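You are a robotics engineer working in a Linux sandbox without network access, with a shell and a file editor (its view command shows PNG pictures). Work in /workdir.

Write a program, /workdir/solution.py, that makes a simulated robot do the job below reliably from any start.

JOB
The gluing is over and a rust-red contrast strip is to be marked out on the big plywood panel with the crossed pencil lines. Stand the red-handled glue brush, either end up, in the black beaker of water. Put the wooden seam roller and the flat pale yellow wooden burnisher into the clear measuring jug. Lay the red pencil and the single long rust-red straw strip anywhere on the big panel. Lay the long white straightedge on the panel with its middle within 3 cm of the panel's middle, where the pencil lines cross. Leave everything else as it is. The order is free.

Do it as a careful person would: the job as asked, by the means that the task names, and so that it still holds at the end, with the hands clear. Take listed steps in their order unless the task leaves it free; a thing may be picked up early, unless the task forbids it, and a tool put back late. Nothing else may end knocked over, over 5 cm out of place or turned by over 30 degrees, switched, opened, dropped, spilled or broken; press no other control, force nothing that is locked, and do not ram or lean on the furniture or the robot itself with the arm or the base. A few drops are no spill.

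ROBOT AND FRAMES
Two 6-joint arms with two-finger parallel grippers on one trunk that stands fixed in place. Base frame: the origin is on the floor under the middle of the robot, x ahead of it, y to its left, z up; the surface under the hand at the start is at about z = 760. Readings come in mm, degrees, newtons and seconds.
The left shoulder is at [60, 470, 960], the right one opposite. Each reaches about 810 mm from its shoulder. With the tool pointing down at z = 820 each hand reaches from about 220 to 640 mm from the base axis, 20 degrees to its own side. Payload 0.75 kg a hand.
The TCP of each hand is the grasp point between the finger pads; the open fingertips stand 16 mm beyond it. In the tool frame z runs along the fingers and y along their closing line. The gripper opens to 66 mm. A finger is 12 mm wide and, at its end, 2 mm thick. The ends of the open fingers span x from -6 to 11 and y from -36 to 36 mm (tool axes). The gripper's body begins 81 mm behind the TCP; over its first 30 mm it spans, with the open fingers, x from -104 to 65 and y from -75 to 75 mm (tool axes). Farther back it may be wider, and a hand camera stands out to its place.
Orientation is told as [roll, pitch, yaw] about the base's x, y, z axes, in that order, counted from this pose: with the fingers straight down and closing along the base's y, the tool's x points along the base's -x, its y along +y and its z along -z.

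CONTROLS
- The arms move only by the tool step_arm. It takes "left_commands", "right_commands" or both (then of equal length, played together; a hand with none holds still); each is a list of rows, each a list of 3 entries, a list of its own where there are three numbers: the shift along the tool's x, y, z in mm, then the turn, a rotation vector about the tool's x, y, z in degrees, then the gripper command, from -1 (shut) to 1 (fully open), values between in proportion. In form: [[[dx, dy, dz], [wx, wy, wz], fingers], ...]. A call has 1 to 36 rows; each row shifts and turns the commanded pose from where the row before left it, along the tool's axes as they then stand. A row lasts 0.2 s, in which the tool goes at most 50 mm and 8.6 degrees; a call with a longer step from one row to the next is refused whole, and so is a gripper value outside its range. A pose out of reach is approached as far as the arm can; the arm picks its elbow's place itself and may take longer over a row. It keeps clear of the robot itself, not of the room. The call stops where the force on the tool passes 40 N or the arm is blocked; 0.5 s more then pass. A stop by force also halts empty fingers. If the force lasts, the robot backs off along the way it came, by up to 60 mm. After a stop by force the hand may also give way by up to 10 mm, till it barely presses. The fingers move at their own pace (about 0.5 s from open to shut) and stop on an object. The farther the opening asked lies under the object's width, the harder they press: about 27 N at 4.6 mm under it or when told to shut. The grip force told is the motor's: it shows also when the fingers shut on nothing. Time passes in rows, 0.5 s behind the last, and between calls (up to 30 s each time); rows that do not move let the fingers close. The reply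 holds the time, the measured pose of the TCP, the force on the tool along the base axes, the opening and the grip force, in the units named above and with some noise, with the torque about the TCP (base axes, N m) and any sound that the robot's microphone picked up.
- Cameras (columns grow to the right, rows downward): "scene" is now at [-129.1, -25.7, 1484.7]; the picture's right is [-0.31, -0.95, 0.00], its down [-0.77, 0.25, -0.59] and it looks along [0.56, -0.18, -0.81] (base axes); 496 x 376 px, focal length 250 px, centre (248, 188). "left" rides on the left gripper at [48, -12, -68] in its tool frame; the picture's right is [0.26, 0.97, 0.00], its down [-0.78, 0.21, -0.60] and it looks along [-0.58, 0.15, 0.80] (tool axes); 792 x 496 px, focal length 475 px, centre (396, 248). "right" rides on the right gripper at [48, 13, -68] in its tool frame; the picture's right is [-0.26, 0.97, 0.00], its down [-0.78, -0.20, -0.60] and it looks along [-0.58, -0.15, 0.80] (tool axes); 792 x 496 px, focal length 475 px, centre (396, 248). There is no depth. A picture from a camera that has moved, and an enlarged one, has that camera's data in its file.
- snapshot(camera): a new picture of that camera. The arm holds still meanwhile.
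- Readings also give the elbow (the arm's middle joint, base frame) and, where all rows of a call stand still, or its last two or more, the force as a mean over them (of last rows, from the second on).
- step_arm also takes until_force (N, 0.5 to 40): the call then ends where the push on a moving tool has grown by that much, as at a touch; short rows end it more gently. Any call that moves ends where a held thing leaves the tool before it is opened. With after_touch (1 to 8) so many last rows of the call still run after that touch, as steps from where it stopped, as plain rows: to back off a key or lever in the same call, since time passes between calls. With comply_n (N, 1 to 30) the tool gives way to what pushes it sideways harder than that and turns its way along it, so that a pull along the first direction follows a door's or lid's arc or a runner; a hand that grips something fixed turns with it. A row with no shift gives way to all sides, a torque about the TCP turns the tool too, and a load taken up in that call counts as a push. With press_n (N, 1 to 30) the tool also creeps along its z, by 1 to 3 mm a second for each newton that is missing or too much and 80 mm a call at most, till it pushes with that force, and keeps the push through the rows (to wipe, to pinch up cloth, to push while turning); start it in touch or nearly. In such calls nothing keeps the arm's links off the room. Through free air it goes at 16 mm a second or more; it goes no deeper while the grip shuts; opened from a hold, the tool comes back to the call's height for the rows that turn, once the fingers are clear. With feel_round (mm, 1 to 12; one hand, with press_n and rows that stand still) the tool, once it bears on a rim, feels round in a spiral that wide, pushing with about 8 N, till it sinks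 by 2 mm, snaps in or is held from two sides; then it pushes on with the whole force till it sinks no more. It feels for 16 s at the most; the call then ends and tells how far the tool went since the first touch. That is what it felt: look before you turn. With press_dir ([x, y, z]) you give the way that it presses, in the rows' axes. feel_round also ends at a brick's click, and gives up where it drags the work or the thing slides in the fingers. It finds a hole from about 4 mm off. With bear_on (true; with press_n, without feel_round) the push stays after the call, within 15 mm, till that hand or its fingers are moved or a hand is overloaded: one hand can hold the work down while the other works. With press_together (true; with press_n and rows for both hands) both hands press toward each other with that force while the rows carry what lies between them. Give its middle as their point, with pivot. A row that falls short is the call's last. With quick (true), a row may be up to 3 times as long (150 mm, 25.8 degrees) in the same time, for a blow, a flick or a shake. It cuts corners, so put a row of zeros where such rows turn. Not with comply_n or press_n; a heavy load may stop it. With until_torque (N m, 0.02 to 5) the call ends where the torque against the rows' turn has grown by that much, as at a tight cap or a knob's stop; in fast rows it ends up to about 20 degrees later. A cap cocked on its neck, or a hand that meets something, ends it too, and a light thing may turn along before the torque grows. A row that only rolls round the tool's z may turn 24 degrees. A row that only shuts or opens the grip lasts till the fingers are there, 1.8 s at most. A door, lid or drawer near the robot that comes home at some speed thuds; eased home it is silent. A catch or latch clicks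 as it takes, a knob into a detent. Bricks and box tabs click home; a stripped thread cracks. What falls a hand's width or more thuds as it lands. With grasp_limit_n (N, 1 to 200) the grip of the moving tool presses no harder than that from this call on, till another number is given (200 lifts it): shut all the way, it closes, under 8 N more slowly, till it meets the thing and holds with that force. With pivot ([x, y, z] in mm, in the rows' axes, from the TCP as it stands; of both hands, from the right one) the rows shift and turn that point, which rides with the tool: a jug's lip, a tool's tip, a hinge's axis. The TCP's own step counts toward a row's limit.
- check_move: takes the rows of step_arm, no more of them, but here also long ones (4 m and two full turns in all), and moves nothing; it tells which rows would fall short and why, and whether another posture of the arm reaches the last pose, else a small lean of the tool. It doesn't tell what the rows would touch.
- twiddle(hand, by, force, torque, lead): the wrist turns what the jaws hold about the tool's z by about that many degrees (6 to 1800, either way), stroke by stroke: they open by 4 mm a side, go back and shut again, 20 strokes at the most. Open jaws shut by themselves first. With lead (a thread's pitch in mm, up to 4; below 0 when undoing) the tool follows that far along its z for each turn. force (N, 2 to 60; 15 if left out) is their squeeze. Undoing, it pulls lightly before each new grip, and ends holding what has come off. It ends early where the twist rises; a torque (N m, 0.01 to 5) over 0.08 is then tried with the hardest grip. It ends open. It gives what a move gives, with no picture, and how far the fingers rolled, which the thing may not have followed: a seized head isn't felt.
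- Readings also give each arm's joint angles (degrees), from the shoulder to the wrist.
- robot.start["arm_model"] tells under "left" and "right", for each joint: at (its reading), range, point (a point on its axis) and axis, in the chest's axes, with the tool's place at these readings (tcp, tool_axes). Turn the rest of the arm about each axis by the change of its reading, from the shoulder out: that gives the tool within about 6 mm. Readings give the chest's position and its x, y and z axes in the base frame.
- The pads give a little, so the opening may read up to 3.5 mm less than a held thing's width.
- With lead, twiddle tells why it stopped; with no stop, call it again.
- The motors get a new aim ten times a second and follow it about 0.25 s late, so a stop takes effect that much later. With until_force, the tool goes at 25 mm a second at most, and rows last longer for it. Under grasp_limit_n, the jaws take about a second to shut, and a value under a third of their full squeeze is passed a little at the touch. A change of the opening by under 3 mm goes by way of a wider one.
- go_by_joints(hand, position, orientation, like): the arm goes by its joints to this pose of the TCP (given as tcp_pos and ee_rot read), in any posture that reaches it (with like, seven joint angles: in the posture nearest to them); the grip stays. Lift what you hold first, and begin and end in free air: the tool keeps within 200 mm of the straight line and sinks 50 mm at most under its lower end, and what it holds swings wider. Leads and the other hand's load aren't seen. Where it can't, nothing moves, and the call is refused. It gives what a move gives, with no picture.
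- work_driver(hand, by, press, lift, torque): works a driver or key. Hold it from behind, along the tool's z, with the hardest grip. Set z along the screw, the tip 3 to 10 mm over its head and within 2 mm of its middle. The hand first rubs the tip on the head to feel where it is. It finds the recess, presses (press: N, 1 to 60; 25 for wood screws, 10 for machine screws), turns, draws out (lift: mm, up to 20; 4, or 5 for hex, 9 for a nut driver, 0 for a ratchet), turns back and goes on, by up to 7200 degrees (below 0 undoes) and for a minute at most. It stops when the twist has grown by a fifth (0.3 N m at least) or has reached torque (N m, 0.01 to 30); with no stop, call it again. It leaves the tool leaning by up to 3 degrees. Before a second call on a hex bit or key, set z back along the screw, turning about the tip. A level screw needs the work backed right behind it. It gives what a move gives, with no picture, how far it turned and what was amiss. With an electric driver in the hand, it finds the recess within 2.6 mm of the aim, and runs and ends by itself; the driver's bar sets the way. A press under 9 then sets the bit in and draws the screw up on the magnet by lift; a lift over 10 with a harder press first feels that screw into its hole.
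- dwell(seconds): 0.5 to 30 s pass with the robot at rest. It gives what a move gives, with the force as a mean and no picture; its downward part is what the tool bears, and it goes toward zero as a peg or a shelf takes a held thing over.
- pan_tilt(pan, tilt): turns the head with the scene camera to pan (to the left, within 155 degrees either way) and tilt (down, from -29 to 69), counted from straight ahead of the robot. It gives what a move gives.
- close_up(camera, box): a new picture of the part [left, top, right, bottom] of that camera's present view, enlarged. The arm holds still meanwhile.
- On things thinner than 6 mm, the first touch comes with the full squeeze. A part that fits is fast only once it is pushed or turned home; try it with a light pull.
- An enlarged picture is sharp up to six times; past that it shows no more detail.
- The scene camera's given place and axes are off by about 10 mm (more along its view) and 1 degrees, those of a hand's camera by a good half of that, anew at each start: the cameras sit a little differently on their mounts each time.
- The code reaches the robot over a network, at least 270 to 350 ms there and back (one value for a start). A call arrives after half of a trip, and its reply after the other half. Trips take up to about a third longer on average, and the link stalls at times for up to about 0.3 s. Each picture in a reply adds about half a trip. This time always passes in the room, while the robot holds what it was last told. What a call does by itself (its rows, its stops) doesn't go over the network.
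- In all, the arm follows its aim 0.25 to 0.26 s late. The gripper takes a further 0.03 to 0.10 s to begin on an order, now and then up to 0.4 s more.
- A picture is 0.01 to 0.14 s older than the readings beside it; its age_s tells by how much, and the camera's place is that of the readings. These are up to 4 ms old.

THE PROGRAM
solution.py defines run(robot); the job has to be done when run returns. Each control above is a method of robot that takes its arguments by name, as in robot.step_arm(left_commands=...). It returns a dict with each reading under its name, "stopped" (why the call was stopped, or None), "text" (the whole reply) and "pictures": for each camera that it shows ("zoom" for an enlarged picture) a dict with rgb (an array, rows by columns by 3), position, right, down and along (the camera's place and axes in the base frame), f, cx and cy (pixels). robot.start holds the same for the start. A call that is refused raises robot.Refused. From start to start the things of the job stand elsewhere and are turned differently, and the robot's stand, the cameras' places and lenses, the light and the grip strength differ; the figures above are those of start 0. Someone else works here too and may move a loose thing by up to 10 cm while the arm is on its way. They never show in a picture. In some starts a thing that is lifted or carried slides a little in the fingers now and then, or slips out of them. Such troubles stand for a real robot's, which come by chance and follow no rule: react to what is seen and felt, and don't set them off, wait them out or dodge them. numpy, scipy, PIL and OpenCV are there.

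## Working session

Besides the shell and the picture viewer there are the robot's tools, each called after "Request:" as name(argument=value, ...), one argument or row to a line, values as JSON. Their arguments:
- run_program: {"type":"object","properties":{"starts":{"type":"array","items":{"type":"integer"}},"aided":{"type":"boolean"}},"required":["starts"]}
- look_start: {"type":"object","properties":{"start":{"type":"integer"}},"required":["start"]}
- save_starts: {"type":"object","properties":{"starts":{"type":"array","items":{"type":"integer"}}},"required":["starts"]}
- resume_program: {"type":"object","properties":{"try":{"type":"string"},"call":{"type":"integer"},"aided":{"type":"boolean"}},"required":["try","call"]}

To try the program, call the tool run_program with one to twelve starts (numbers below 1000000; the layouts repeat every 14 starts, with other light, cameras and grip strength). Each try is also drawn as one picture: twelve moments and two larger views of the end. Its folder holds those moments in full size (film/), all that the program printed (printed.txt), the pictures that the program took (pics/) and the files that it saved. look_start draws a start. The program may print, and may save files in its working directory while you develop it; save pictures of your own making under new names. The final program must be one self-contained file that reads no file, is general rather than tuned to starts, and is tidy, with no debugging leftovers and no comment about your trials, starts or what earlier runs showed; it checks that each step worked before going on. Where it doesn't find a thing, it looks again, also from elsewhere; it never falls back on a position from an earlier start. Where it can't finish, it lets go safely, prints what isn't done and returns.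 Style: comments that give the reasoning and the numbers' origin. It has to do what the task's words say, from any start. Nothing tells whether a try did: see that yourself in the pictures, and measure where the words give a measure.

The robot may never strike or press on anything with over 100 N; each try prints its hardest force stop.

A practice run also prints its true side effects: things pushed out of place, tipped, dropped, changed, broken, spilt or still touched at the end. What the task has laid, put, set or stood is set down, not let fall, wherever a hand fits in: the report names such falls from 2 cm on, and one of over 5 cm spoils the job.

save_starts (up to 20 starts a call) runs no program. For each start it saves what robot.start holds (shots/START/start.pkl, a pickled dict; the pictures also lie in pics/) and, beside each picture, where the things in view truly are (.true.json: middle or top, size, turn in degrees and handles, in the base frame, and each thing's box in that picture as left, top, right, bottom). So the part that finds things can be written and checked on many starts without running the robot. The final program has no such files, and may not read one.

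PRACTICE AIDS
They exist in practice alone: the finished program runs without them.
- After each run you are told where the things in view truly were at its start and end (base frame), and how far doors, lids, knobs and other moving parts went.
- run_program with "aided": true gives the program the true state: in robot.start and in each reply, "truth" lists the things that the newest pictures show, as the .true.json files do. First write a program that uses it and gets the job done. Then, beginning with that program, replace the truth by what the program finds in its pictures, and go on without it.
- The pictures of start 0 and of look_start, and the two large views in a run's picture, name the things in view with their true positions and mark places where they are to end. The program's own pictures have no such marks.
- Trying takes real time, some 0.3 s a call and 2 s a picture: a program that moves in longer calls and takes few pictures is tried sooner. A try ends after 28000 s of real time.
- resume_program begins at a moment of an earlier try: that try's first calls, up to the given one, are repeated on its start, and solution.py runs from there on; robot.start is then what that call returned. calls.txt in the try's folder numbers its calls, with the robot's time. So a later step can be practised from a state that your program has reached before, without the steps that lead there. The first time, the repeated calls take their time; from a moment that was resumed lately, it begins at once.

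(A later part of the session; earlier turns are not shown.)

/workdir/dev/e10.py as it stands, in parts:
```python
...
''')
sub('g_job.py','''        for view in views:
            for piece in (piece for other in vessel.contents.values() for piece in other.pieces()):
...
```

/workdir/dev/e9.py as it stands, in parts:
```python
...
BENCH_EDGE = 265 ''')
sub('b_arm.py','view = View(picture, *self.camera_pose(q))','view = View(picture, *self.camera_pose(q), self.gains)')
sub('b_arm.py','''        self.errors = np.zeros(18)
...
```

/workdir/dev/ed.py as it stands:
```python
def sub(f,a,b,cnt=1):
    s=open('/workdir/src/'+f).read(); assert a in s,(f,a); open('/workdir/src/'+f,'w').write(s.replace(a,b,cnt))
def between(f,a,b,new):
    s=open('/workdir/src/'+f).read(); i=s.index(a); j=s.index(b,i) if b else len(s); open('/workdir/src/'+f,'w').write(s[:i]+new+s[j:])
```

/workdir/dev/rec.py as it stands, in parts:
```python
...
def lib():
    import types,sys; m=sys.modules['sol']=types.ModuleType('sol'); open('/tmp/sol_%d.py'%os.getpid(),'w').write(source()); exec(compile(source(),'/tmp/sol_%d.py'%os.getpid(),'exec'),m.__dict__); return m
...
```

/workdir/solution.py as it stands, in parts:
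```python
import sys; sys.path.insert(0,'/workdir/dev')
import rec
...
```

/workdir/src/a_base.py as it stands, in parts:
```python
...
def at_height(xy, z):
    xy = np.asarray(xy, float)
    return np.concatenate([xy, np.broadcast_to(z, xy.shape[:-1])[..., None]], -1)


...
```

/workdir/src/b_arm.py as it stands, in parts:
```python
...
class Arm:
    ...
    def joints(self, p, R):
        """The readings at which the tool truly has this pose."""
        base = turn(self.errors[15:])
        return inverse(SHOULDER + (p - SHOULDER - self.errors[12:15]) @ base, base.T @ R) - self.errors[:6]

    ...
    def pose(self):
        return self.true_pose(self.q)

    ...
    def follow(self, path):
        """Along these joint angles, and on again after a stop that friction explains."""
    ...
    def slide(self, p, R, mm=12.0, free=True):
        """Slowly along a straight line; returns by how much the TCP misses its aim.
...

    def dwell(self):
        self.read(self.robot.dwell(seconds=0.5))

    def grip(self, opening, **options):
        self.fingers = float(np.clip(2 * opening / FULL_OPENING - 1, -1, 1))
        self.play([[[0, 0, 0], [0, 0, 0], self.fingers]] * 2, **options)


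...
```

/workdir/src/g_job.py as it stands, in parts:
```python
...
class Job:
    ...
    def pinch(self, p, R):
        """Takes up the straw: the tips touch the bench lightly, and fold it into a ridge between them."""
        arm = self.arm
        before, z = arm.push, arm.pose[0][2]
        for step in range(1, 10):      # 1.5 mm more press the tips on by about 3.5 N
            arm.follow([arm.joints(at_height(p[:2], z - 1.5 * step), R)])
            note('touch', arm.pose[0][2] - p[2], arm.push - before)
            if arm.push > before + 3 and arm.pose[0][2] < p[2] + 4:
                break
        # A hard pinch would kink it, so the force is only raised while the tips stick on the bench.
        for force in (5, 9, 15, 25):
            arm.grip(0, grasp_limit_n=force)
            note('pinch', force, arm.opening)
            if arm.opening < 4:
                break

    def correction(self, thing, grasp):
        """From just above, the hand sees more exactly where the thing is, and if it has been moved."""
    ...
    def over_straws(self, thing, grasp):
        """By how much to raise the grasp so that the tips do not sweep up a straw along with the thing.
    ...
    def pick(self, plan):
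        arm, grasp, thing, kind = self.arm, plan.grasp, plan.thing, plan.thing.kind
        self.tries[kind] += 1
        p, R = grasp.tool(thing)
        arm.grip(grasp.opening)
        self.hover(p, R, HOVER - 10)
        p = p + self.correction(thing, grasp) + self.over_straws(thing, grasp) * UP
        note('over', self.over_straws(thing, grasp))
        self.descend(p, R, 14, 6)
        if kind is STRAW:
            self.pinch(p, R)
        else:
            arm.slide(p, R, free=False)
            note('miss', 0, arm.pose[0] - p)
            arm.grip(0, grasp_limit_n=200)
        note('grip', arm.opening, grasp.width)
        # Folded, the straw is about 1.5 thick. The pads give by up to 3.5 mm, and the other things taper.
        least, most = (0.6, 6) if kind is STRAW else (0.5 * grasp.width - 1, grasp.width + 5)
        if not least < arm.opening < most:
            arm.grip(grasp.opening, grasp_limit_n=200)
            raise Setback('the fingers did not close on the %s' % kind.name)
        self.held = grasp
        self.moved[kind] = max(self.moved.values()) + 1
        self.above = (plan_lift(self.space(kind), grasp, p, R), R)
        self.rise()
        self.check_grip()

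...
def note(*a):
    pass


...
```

View /workdir/view/a.png

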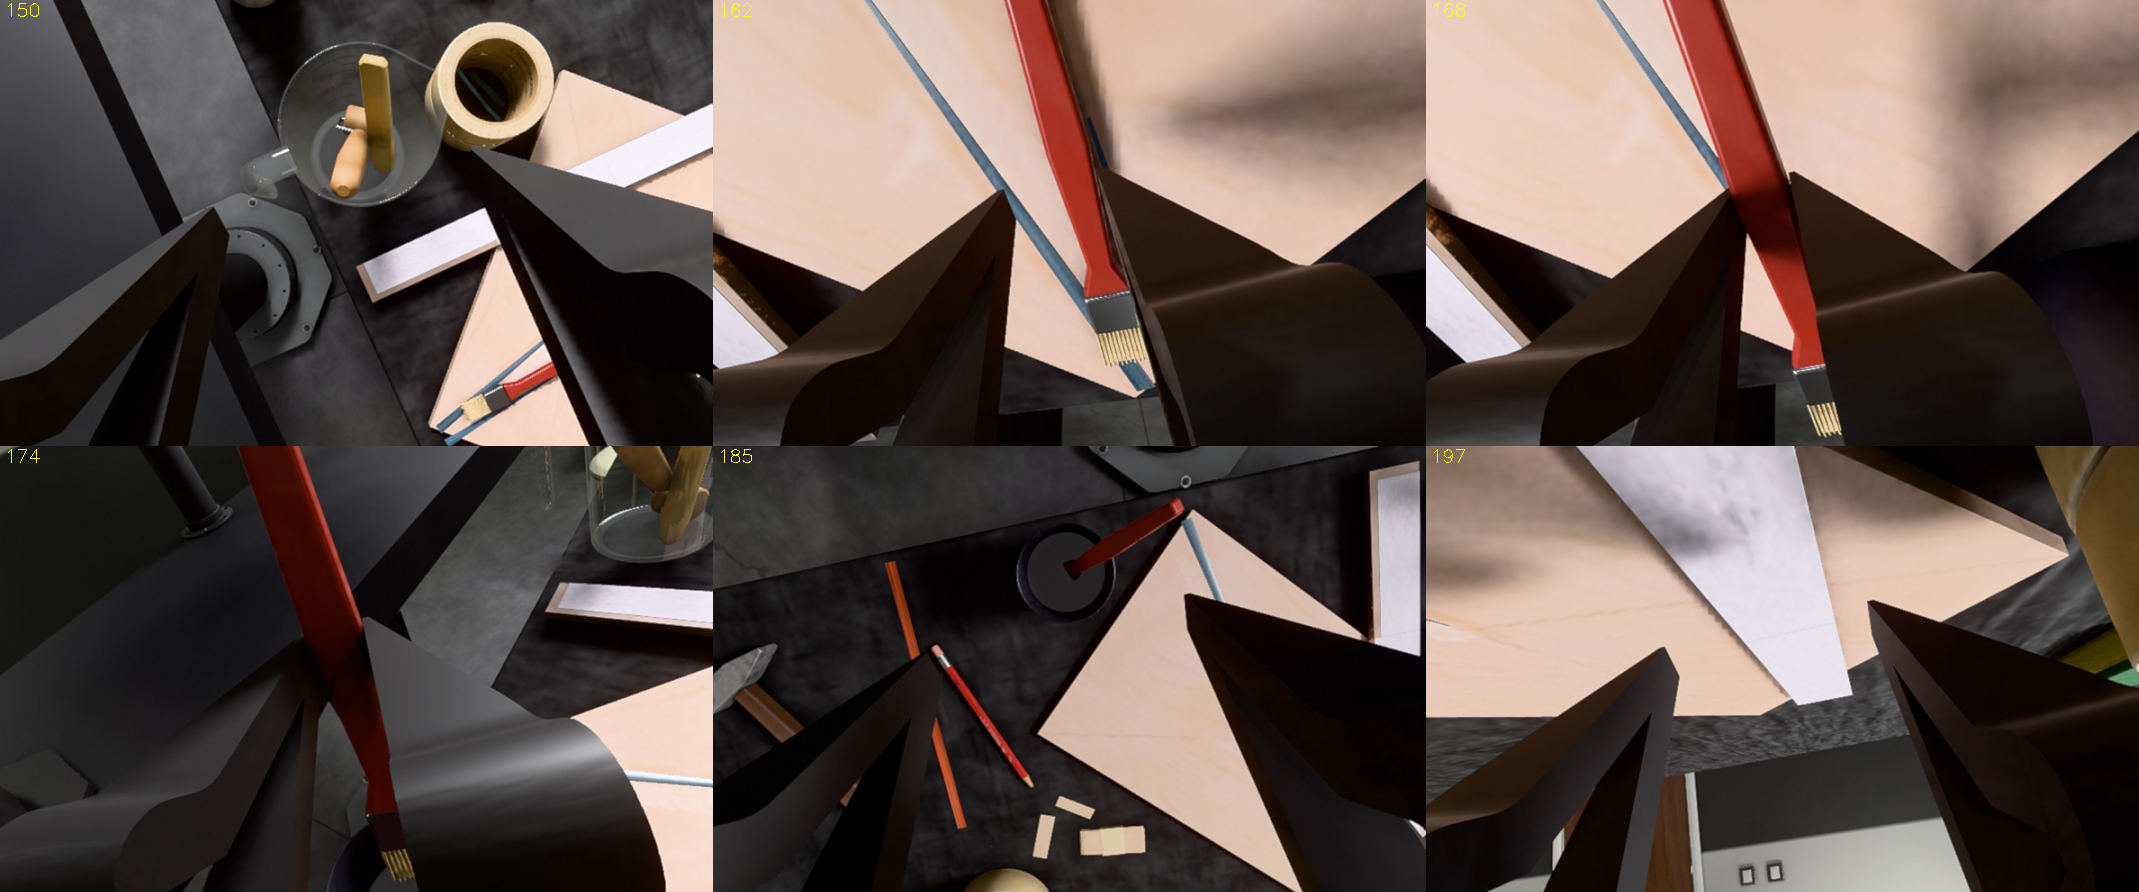

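```bash
cd /workdir/dev; cat > /tmp/e.py <<'EOF'
import sys; sys.path.insert(0,'/workdir/dev')
from ed import *
sub('b_arm.py','''    def dwell(self):
''','''    def creep(self, p, R, step, arrived):
        """The last few mm down to a pose in small steps, until `arrived` accepts the height that is left."""
        z = self.pose[0][2]
        for count in range(1, 10):
            self.follow([self.joints(at_height(p[:2], z - step * count), R)])
            note('creep', self.pose[0] - p, self.push)
            if arrived(self.pose[0][2] - p[2]):
                break

    def dwell(self):
''')
between('g_job.py','''        before, z = arm.push, arm.pose[0][2]
''','''        # A hard pinch would kink it''','''        before = arm.push
        # Each step more presses the tips on by about 3.5 N.
        arm.creep(p, R, 1.5, lambda height: height < 4 and arm.push > before + 3)
''')
sub('g_job.py','''        p = p + self.correction(thing, grasp) + self.over_straws(thing, grasp) * UP
        note('over', self.over_straws(thing, grasp))
''','''        raised = self.over_straws(thing, grasp)
        p = p + self.correction(thing, grasp) + raised * UP
        note('over', raised)
''')
sub('g_job.py','''            arm.slide(p, R, free=False)
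            note('miss', 0, arm.pose[0] - p)
            arm.grip(0, grasp_limit_n=200)
''','''            if raised:             # friction can make a single move overshoot by 2 mm
                arm.creep(p, R, 1.0, lambda height: height < 1)
            else:
                arm.slide(p, R, free=False)
            note('miss', 0, arm.pose[0] - p)
            arm.grip(0, grasp_limit_n=200)
            note('shut', arm.pose[0] - p)
''')
EOF
python /tmp/e.py; grep -n -A16 "def pinch" ../src/g_job.py; cat ed.py; python -c "
import rec; rec.lib()"; cat ../solution.py
```

```text
251:    def pinch(self, p, R):
252-        """Takes up the straw: the tips touch the bench lightly, and fold it into a ridge between them."""
253-        arm = self.arm
254-        before = arm.push
255-        # Each step more presses the tips on by about 3.5 N.
256-        arm.creep(p, R, 1.5, lambda height: height < 4 and arm.push > before + 3)
257-        # A hard pinch would kink it, so the force is only raised while the tips stick on the bench.
258-        for force in (5, 9, 15, 25):
259-            arm.grip(0, grasp_limit_n=force)
260-            note('pinch', force, arm.opening)
261-            if arm.opening < 4:
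262-                break
263-
264-    def correction(self, thing, grasp):
265-        """From just above, the hand sees more exactly where the thing is, and if it has been moved."""
266-        # The straw is not searched along its length, as a twist in it looks like an end.
267-        seen = refine(thing, [self.arm.view(self.arm.shoot())], self.panel, share=0.2, slide=thing.kind is not STRAW)
def sub(f,a,b,cnt=1):
    s=open('/workdir/src/'+f).read(); assert a in s,(f,a); open('/workdir/src/'+f,'w').write(s.replace(a,b,cnt))
def between(f,a,b,new):
    s=open('/workdir/src/'+f).read(); i=s.index(a); j=s.index(b,i) if b else len(s); open('/workdir/src/'+f,'w').write(s[:i]+new+s[j:])
import sys; sys.path.insert(0,'/workdir/dev')
import rec
def run(robot): rec.devrun(robot)
```

```bash
cd /workdir; ls; ls dev src 2>/dev/null; wc -l src/*.py dev/src/*.py 2>/dev/null; cat dev/build.py; cat dev/stub.py
```

```text
dev
pics
runs
shots
solution.py
src
start0
view
dev:
__pycache__
build.py
c14.pkl
c16.pkl
c17.pkl
c18.pkl
c20.pkl
c22.pkl
c23.pkl
c25.pkl
c27.pkl
c29.pkl
c33.pkl
c35.pkl
c38.pkl
c40.pkl
cache.py
calls.py
cases.py
col.py
col2.py
col3.py
col4.py
e1.py
e10.py
e2.py
e3.py
e4.py
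e5.py
e6.py
e7.py
e8.py
e9.py
ed.py
ends.py
f1.py
f2.py
final_v1.py
final_v2.py
frompics.py
g1.py
kin.py
m1.py
m10.py
m11.py
m2.py
m3.py
m4.py
m5.py
m6.py
m7.py
m8.py
m9.py
mont.py
mount.py
p1.py
p2.py
p3.py
p4.py
pics.py
q1.py
q10.py
q11.py
q12.py
q13.py
q14.py
q2.py
q3.py
q4.py
q5.py
q6.py
q7.py
q8.py
q9.py
rec.py
redo.py
reg0.pkl
reg1.pkl
reg12.pkl
reg3.pkl
reg_find.py
rp.py
s1.py
stub.py
summ.py
surv.py
t0.py
t1.py
t128.py
t128b.py
t128c.py
t132.py
t132b.py
t132c.py
t132d.py
t2.py
t234.py
t234b.py
t235.py
t235b.py
t3.py
t4.py
t5.py
t6.py
t7.py
tfit.py
tfit2.py
tr.py
vis.py
wb.py
x1.py

src:
a_base.py
b_arm.py
c_map.py
d_things.py
e_space.py
f_plan.py
g_job.py
  247 src/a_base.py
  265 src/b_arm.py
  202 src/c_map.py
  402 src/d_things.py
  177 src/e_space.py
  209 src/f_plan.py
  464 src/g_job.py
 1966 total
"""writes the self-contained program: the sources without the development notes"""
import re,sys,rec
s=rec.source().replace('def note(*a):\n    pass\n\n\n','')
s=re.sub(r'(?m)^ *note\(.*\)\n','',s)
s=re.sub(r'plan = build\(x\)\[0\]\n *plan\.x = x\n *return plan\n','return build(x)[0]\n',s)
s=s.replace('except Setback as setback:\n                if not self.held','except Setback:\n                if not self.held')
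assert not re.search(r'\bnote\(|plan\.x\b',s), re.findall(r'.*(?:\bnote\(|plan\.x\b).*',s)
compile(s,'solution.py','exec'); open(sys.argv[1] if len(sys.argv)>1 else '/workdir/solution.py','w').write(s)
import sys; sys.path.insert(0,'/workdir/dev')
import rec
def run(robot): rec.devrun(robot)
```

```bash
cd /workdir; cat src/a_base.py src/b_arm.py
```

```text
"""Clears the gluing tools away and sets the panel up for marking out.

The right arm does all the work. The scene camera gives a top-down map of the bench, scaled
and levelled on the panel. The hand camera, matched against that map, gives the arm's joint
errors, so that the fingers can be put where the map says. Each thing is then looked for
afresh, picked, carried, set down and checked, until a last look finds nothing left to do.

Units are mm and degrees. Places are in the map's frame, which is the base frame to within
the scene camera's error.
"""
from contextlib import suppress
from copy import copy
from itertools import chain, compress

import cv2
import numpy as np
from scipy import ndimage
from scipy.optimize import least_squares
from scipy.spatial.transform import Rotation

TABLE = 760.0                  # bench top, as given
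PANEL = TABLE + 9.0            # top of the 9 mm plywood
PANEL_HALF = (200.0, 125.0)    # the panel measures 400 x 250
UP = np.array([0.0, 0.0, 1.0])


class Setback(Exception):
    """A step did not work out; the thing is looked for and tried again."""


class Stop(Setback):
    """The robot ended a move by itself."""


# ---------------------------------------------------------------- geometry

# Most of these take one value or a whole batch, so that plans can be tried by the hundred.

def rot(axis, deg):
    i = 'xyz'.index(axis)
    j, k = (i + 1) % 3, (i + 2) % 3
    R = np.zeros(np.shape(deg) + (3, 3))
    R[..., i, i] = 1
    R[..., j, j] = R[..., k, k] = np.cos(np.radians(deg))
    R[..., k, j] = np.sin(np.radians(deg))
    R[..., j, k] = -R[..., k, j]
    return R


def back(R):
    return np.swapaxes(R, -1, -2)


def turned(R, v):
    return (R @ np.asarray(v)[..., None])[..., 0]


def spread_out(p, R, points):
    """Points given in the frame (p, R), in the outer frame."""
    return p[..., None, :] + points @ back(R)


def xyz(x, y, z):
    return np.stack(np.broadcast_arrays(x, y, z), -1).astype(float)


def turn(vector):
    """Rotation matrix of a rotation vector in degrees."""
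    return cv2.Rodrigues(np.radians(np.asarray(vector, float)))[0]


def turn_of(R):
    return np.degrees(Rotation.from_matrix(R).as_rotvec())


def unit(deg):
    return np.stack([np.cos(np.radians(deg)), np.sin(np.radians(deg))], -1)


def bearing(v):
    return np.degrees(np.arctan2(v[..., 1], v[..., 0]))


def wrap(deg, period=360):
    return (deg + period / 2) % period - period / 2


def length(v):
    return np.linalg.norm(v, axis=-1)


def at_height(xy, z):
    xy = np.asarray(xy, float)
    return np.concatenate([xy, np.broadcast_to(z, xy.shape[:-1])[..., None]], -1)


TOOL_DOWN = np.diag([-1.0, 1.0, -1.0])     # tool axes at orientation [0, 0, 0]


def pointing(heading, lean=0.0, toward=0.0):
    """Fingers down, hand camera looking to `heading`, then the tips swung by `lean` to `toward`."""
    return rot('z', toward) @ rot('y', -lean) @ rot('z', heading - toward) @ TOOL_DOWN


# ---------------------------------------------------------------- cameras and maps

class View:
    """One picture with its pinhole camera."""

    def __init__(self, picture, place=None, axes=None, gains=1.0):
        self.picture = picture
        self.rgb = np.rint(picture['rgb'] * np.float32(gains)).clip(0, 255).astype(np.uint8)
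        self.f = picture['f']
        self.centre = np.array([picture['cx'], picture['cy']]) - 0.5
        self.place = np.array(picture['position'], float) if place is None else place
        if axes is None:
            told = np.array([picture['right'], picture['down'], picture['along']]).T
            axes = Rotation.from_matrix(told).as_matrix()
        self.axes = axes
        self.clear = np.ones(self.rgb.shape[:2], np.uint8)
        self.tints = None

    def pixel(self, points):
        d = (np.asarray(points, float) - self.place) @ self.axes
        return self.centre + self.f * d[..., :2] / np.maximum(d[..., 2:], 1e-3)

    def ray(self, pixels):
        u = (np.asarray(pixels, float) - self.centre) / self.f
        return np.concatenate([u, np.ones_like(u[..., :1])], -1) @ self.axes.T

    def margin(self, pixels):
        """How many pixels inside the picture; not above 0 where outside or hidden."""
        h, w = self.rgb.shape[:2]
        u, v = pixels[..., 0], pixels[..., 1]
        inside = np.minimum(np.minimum(u, w - 1 - u), np.minimum(v, h - 1 - v))
        return inside * self.clear[v.clip(0, h - 1).astype(int), u.clip(0, w - 1).astype(int)]

    def outline(self, points):
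        return cv2.convexHull(np.rint(self.pixel(points.reshape(-1, 3)).clip(-9999, 9999)).astype(np.int32))

    def hide(self, points, border=0):
        """Leaves out the part of the picture that a convex body with these corners covers, and some pixels more."""
        cv2.fillConvexPoly(self.clear, self.outline(points), 0)
        cv2.polylines(self.clear, [self.outline(points)], True, 0, 2 * border + 1)


def along_ray(origin, direction, z):
    return origin + direction * ((z - origin[2]) / direction[..., 2])[..., None]


def sample(image, pixels):
    """Bilinear values at an array of pixels with at least two leading axes."""
    flat = np.clip(pixels, -9, 9999).astype(np.float32).reshape(len(pixels), -1, 2)
    values = cv2.remap(image, flat, None, cv2.INTER_LINEAR, borderMode=cv2.BORDER_REPLICATE)
    return values.reshape(pixels.shape[:-1] + image.shape[2:])


def blur(image, sigma):
    return cv2.GaussianBlur(image.astype(np.float32), (0, 0), sigma)


def grow(mask, radius):
    size = 2 * int(round(radius)) + 1
    return cv2.dilate(mask.astype(np.uint8), cv2.getStructuringElement(cv2.MORPH_ELLIPSE, (size, size))) > 0


class Grid:
    """A top-down raster: columns run along x, rows along y."""

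    def __init__(self, low, high, step):
        self.low, self.step = np.array(low, float), step
        nx, ny = np.ceil((np.array(high) - self.low) / step).astype(int)
        self.shape = (ny, nx)
        self.xy = np.stack(np.meshgrid(np.arange(nx), np.arange(ny)), -1) * step + self.low

    def cell(self, points):
        return (np.asarray(points)[..., :2] - self.low) / self.step

    def place(self, cells):
        return np.asarray(cells) * self.step + self.low

    def read(self, raster, points):
        c = np.rint(self.cell(points)).astype(int)
        return raster[c[..., 1].clip(0, self.shape[0] - 1), c[..., 0].clip(0, self.shape[1] - 1)]

    def drape(self, views, z, images=None):
        """The views (or images made of them) projected on the plane z and blended; and where seen."""
        total, weight = 0.0, np.zeros(self.shape, np.float32)
        points = at_height(self.xy, z)
        for view, image in zip(views, images or [v.rgb for v in views]):
            pixels = view.pixel(points)
            w = np.clip(view.margin(pixels) - 1, 0, None).astype(np.float32) ** 2
            total = total + sample(image, pixels).reshape(self.shape + (-1,)) * w[..., None]
            weight += w
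        return total / np.maximum(weight, 1e-6)[..., None], weight > 0


# What the right arm can work on, with room around it.
BENCH_LOW, BENCH_HIGH = (200, -780), (900, 280)
BENCH_EDGE = 265               # nearer than this the cameras see past the bench's front
PLYWOOD = (240, 204, 185)      # the panel's colour in a neutral picture; all colour limits go with this


def white_balance(views):
    """Gains that undo a camera's colour cast and exposure, judged on the largest bright patch: the panel."""
    grid = Grid(BENCH_LOW, BENCH_HIGH, 4)
    rgb = grid.drape(views, PANEL)[0]
    level = blur(rgb.mean(2), 80 / grid.step)
    near = length(grid.xy - grid.place(cv2.minMaxLoc(level)[3])) < 150
    colour = np.median(rgb[near & (rgb.mean(2) >= 0.8 * level.max())], 0)
    gains = PLYWOOD / np.maximum(colour, 1)
    # Where red is cut off it may be any brighter, so it is left as it is, and green is not lowered.
    return np.r_[1, gains[1:] / gains[:2].min()] if colour[0] > 252 else gains


def thin_out(points, spacing):
    return points[np.unique(np.floor(points / spacing), axis=0, return_index=True)[1]]


def ramp(value, zero, one):
    return np.clip((value - zero) / (one - zero), 0, 1)


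def climb(score, start, spread, rounds=10, count=200):
    """Cross-entropy search for the best parameters; `score` rates a whole batch of them at once."""
    random = np.random.default_rng(0)
    mean, root = np.array(start, float), np.diag(np.array(spread, float))
    for _ in range(rounds):
        tries = mean + random.standard_normal((count, len(root))) @ root
        best = tries[np.argsort(-score(tries))[:count // 8]]
        mean, root = best.mean(0), (best - mean) / np.sqrt(len(best))
    return mean


def search(score, low, high, count=3000, restarts=4):
    """The best parameters within bounds: a scatter of tries, then a climb from the best few."""
    low, high = np.array(low, float), np.array(high, float)
    tries = np.random.default_rng(1).uniform(low, high, (count, len(low)))
    scores = np.concatenate([score(batch) for batch in np.array_split(tries, count // 250)])

    def bounded(x):
        inside = x.clip(low, high)
        return score(inside) - (np.abs(x - inside) / (high - low + 1e-9)).sum(1)

    tops = np.array([climb(bounded, x, 0.07 * (high - low), 12, 100).clip(low, high)
                     for x in tries[np.argsort(-scores)[:restarts]]])
    return tops[np.argmax(score(tops))]

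# ---------------------------------------------------------------- the right arm

# Links, from robot.start["arm_model"]: upper arm 300 long with a 60 offset, forearm 300, hand 200.
SHOULDER = np.array([60.0, -470.0, 960.0])
UPPER_ARM = np.array([60.0, 0.0, 300.0])
FOREARM, HAND = 300.0, 200.0
WRIST_TO_TOOL = np.array([[0.0, 0, 1], [0, 1, 0], [-1, 0, 0]])
# The joints' ranges less a margin; the elbow and the wrist are also kept from straightening,
# where the joints would have to race to follow a Cartesian row.
LOWEST = np.array([-60, -60, 27, -150, 14, -166.0])
HIGHEST = np.array([120, 64, 165, 150, 120, 166.0])
# Friction makes each joint rest behind its command by about LAG, and its weight makes it sag.
# At the shoulder both grow with the reach, by the second row for each 300 mm. From the readings.
LAG = np.array([[0.15, 0.55, 0.35, 0.22, 0.22, 0.2], [0, 0.5, 0, 0, 0, 0]])
SAG = np.array([[0.0, 0.1, 0.5, 0.0, 0.0, 0.0], [0, 1.1, 0, 0, 0, 0]])
# With the elbow bent less than this, friction alone can read as 40 N along the arm.
STRETCHED = 55.0
FULL_OPENING = 66.0
TIP = 16.0                     # the fingertips stand this far beyond the TCP
PARKED = (np.array([300.0, -530, 1080]), pointing(0))     # clear of the scene camera's view
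# The hand as boxes (lowest and highest corner, tool axes), measured in the pictures and within
# the given bounds: the fingers' rail, the hand camera, the second camera's housing, the wrist.
HAND_BOXES = np.array([[(-32, -75, -115), (32, 75, -81)], [(25, 0, -110), (70, 30, -66)],
                       [(-104, -25, -160), (-30, 25, -97)], [(-33, -33, -235), (33, 33, -115)]], float)
HAND_CORNERS = np.array([low + (high - low) * (i, j, k / 2)
                         for low, high in HAND_BOXES for i, j, k in np.ndindex(2, 2, 3)])


def finger_corners(opening, slack):
    """The two fingers as wedges, as far up as the hand camera sees them."""
    return [np.array([(2.5 + x * (half + slack), side * (opening / 2 + y), z)
                      for z, half, thick in ((TIP + slack, 6, 3), (-40, 24, 34))
                      for x in (-1, 1) for y in (-slack, thick + slack)]) for side in (-1, 1)]


def fingertips(opening):
    """Corners of the fingers' ends, which are 12 wide and stand 2.5 off the tool's axis."""
    return np.stack([xyz(x, side * (opening / 2 + 1.5), TIP) for x in (-3.5, 8.5) for side in (-1, 1)], -2)


def forward(q):
    """TCP, tool axes, elbow and wrist for six joint angles."""
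    q = np.moveaxis(q, -1, 0)
    upper = rot('z', q[0]) @ rot('y', q[1])
    elbow = SHOULDER + upper @ UPPER_ARM
    fore = upper @ rot('y', q[2] - 90)
    wrist = elbow + FOREARM * fore[..., 0]
    hand = fore @ rot('x', q[3]) @ rot('y', q[4]) @ rot('x', q[5])
    return wrist + HAND * hand[..., 0], hand @ WRIST_TO_TOOL, elbow, wrist


def inverse(p, R):
    """Joint angles with the elbow up and the wrist bent down."""
    w = p - HAND * R[..., 2] - SHOULDER
    upper = length(UPPER_ARM)
    d = np.clip(length(w), 50, upper + FOREARM - 0.01)
    offset = np.degrees(np.arctan2(UPPER_ARM[0], UPPER_ARM[2]))
    at_shoulder = np.degrees(np.arccos((upper ** 2 + d * d - FOREARM ** 2) / (2 * upper * d)))
    at_elbow = np.degrees(np.arccos((upper ** 2 + FOREARM ** 2 - d * d) / (2 * upper * FOREARM)))
    q = [bearing(w), np.degrees(np.arccos(w[..., 2] / length(w))) - at_shoulder - offset, 180 - at_elbow + offset]
    M = back(rot('z', q[0]) @ rot('y', q[1] + q[2] - 90)) @ R @ WRIST_TO_TOOL.T
    wrist = [np.arctan2(M[..., 1, 0], -M[..., 2, 0]), np.arccos(M[..., 0, 0].clip(-1, 1)),
             np.arctan2(M[..., 0, 1], M[..., 0, 2])]
    q[2] = q[2] - 0.2 * np.maximum(length(w) - d, 0)      # the farther out of reach, the farther past its limit
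    return np.stack(q + list(np.degrees(wrist)), -1)


def leeway(q):
    """Degrees to the nearest joint limit; below 0 if one is passed."""
    return np.minimum(q - LOWEST, HIGHEST - q).min(-1)


def told_pose(reply, hand):
    R = Rotation.from_euler('xyz', reply[hand + '_ee_rot'], degrees=True).as_matrix() @ TOOL_DOWN
    return np.array(reply[hand + '_tcp_pos'], float), R


def rows_between(start, end, fingers, mm=45.0, deg=8.0):
    """step_arm rows along the straight line from one pose to another."""
    (p, R), (p_end, R_end) = start, end
    w = turn_of(R.T @ R_end)
    n = int(max(1, np.ceil(length(p_end - p) / mm), np.ceil(length(w) / deg)))
    return [[((R @ turn(w * i / n)).T @ (p_end - p) / n).tolist(), (w / n).tolist(), fingers]
            for i in range(n)]


class Arm:
    """The right arm: where it truly is, and moves that make up for its friction."""

    # The error model: six joint offsets, shift and turn of the hand camera on its mount, shift
    # and turn of the arm's base in the map. These are the sizes expected of them.
    SPREAD = np.r_[[3.0] * 6, [6.0] * 3, [0.7] * 3, [15.0] * 3, [0.4, 0.4, 1.0]]

    def __init__(self, robot):
        self.robot = robot
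        self.errors = np.zeros(18)
        self.gains = 1.0               # the hand camera's white balance
        self.fingers = 1.0
        self.caution = 0.0             # extra distance to keep from the robot's own body
        self.read(robot.start)
        p, R = told_pose(robot.start, 'right')
        camera = View(robot.start['pictures']['right'])
        self.mount = (R.T @ (camera.place - p), R.T @ camera.axes)
        self.resume()

    def read(self, reply):
        self.q = inverse(*told_pose(reply, 'right'))
        self.opening = reply['right_opening']
        self.push = reply.get('right_mean force', reply['right_ft_force'])[2]      # upward, friction included
        self.posture = list(reply['right_joint angles'])

    def resume(self):
        """At the start and after a stop the command is only known to stand near the arm."""
        self.command, self.command_known = self.q.copy(), False
        self.sense = np.zeros(6)       # which way each joint last moved
        self.trim = np.zeros(6)        # what LAG and SAG miss in the present posture

    def true_pose(self, q, errors=None):
        e = self.errors if errors is None else errors
        p, R = forward(q + e[:6])[:2]
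        base = turn(e[15:])
        return SHOULDER + e[12:15] + (p - SHOULDER) @ base.T, base @ R

    def joints(self, p, R):
        """The readings at which the tool truly has this pose."""
        base = turn(self.errors[15:])
        return inverse(SHOULDER + (p - SHOULDER - self.errors[12:15]) @ base, base.T @ R) - self.errors[:6]

    @property
    def pose(self):
        return self.true_pose(self.q)

    def camera_pose(self, q, errors=None):
        e = self.errors if errors is None else errors
        p, R = self.true_pose(q, e)
        return p + R @ (self.mount[0] + e[6:9]), R @ turn(e[9:12]) @ self.mount[1]

    def view(self, shot, masked=True):
        """A shot of the hand camera, placed by the error model, with the fingers masked out."""
        picture, q, opening = shot
        view = View(picture, *self.camera_pose(q), self.gains)
        slack = 2 if self.errors.any() else 9       # the mount's error, until it is known
        for corners in finger_corners(opening, slack) if masked else ():
            view.hide(spread_out(*self.true_pose(q), corners))
        return view

    def hide_from(self, view):
        """Masks the hand and the forearm out of a view of the scene camera."""
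        for corners in list(HAND_CORNERS.reshape(4, -1, 3)) + finger_corners(self.opening, 1):
            view.hide(spread_out(*self.pose, corners))
        joints = np.array(forward(self.q + self.errors[:6])[2:]) + self.errors[12:15]
        view.hide(joints[:, None] + 45 * np.r_[np.eye(3), -np.eye(3)])
        return view

    def shoot(self):
        """A hand picture, with the joint angles that go with the camera place told in it."""
        picture = self.robot.snapshot(camera='right')['pictures']['right']
        told = View(picture)
        R = told.axes @ self.mount[1].T
        return picture, inverse(told.place - R @ self.mount[0], R), self.opening

    def play(self, rows, **options):
        for first in range(0, len(rows), 36):
            try:
                reply = self.robot.step_arm(right_commands=rows[first:first + 36], **options)
            except self.robot.Refused as refusal:
                self.resume()
                raise Setback('a move was refused: %s' % refusal) from refusal
            self.read(reply)
            if reply['stopped']:
                self.resume()
                raise Stop(reply['stopped'].split('(the readings')[0])
            if 'right hand out of reach' in reply['text']:
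                self.resume()
                self.caution += 10
                raise Setback('the arm could not get there')

    def rows_through(self, path):
        """Rows through these joint angles, each command led by the joint's lag."""
        rows, last = [], self.q
        for q in path:
            # A joint takes up its lag the other way over 0.3 degrees, so that noise does not.
            self.sense = np.clip(self.sense + (q - last) / 0.3, -1, 1)
            tcp, _, elbow, wrist = forward(q)
            reach = [1, (0.45 * elbow + 0.35 * wrist + 0.2 * tcp - SHOULDER)[:2] @ unit(q[0]) / 300]
            command = q + (reach @ LAG) * self.sense - reach @ SAG + self.trim
            rows += rows_between(forward(self.command)[:2], forward(command)[:2], self.fingers)
            self.command, last = command, q
        return rows + [[[0, 0, 0], [0, 0, 0], self.fingers]] * 2

    def follow(self, path):
        """Along these joint angles, and on again after a stop that friction explains."""
        for again in (True, True, True, False):
            try:
                return self.play(self.rows_through(path))
            except Stop as stop:
                note('stop', stop, self.q)
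                if not (again and 'force' in str(stop) and self.q[2] < STRETCHED + 5):
                    raise
                path = path[np.argmin(length(np.array(path) - self.q)):]

    def swing_path(self, start, end, mm=32.0):
        """Joint-linear steps short enough for one row each."""
        (p, R), (p_end, R_end) = forward(start)[:2], forward(end)[:2]
        n = int(max(1, np.ceil(np.abs(end - start).max() / 6.5), np.ceil(length(p_end - p) / mm),
                    np.ceil(length(turn_of(R.T @ R_end)) / 7)))
        return [start + (end - start) * i / n for i in range(1, n + 1)]

    def line_path(self, start, end, mm):
        (p, R), (p_end, R_end) = start, end
        w = turn_of(R.T @ R_end)
        n = int(max(1, np.ceil(length(p_end - p) / mm), np.ceil(length(w) / 4)))
        return [self.joints(p + (p_end - p) * i / n, R @ turn(w * i / n)) for i in range(1, n + 1)]

    def swing(self, *stations):
        """Briskly through free air, by way of these joint angles."""
        if not self.command_known:
            # Rows only add to the command, whereas this call sets it outright.
            p, R = forward(self.q)[:2]
            angles = Rotation.from_matrix(R @ TOOL_DOWN).as_euler('xyz', degrees=True)
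            self.command, self.command_known = self.q.copy(), True
            with suppress(self.robot.Refused):
                self.read(self.robot.go_by_joints(hand='right', position=p.tolist(), orientation=angles.tolist(),
                                                  like=self.posture))
        self.trim = np.zeros(6)
        stations = (self.q,) + stations
        self.follow([q for a, b in zip(stations, stations[1:]) for q in self.swing_path(a, b)])

    def slide(self, p, R, mm=12.0, free=True):
        """Slowly along a straight line; returns by how much the TCP misses its aim.

        Where nothing is touched (`free`), the miss is friction, and the next move makes up for it.
        """
        path = self.line_path(self.pose, (p, R), mm)
        self.follow(path)
        if free:
            self.trim = (self.trim + path[-1] - self.q).clip(-1.2, 1.2)
        return self.pose[0] - p

    def creep(self, p, R, step, arrived):
        """The last few mm down to a pose in small steps, until `arrived` accepts the height that is left."""
        z = self.pose[0][2]
        for count in range(1, 10):
            self.follow([self.joints(at_height(p[:2], z - step * count), R)])
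            note('creep', self.pose[0] - p, self.push)
            if arrived(self.pose[0][2] - p[2]):
                break

    def dwell(self):
        self.read(self.robot.dwell(seconds=0.5))

    def grip(self, opening, **options):
        self.fingers = float(np.clip(2 * opening / FULL_OPENING - 1, -1, 1))
        self.play([[[0, 0, 0], [0, 0, 0], self.fingers]] * 2, **options)


def withdraw_left_hand(robot):
    """The left hand has no part in the job; if it hangs over the work it goes back to its side."""
    p, R = told_pose(robot.start, 'left')
    if p[1] < 350:
        # Near its own base and high, where nothing on the bench reaches.
        rows = rows_between((p, R), (np.array([200.0, 300, 1130]), R), 1.0, mm=25)
        robot.step_arm(left_commands=rows)
```

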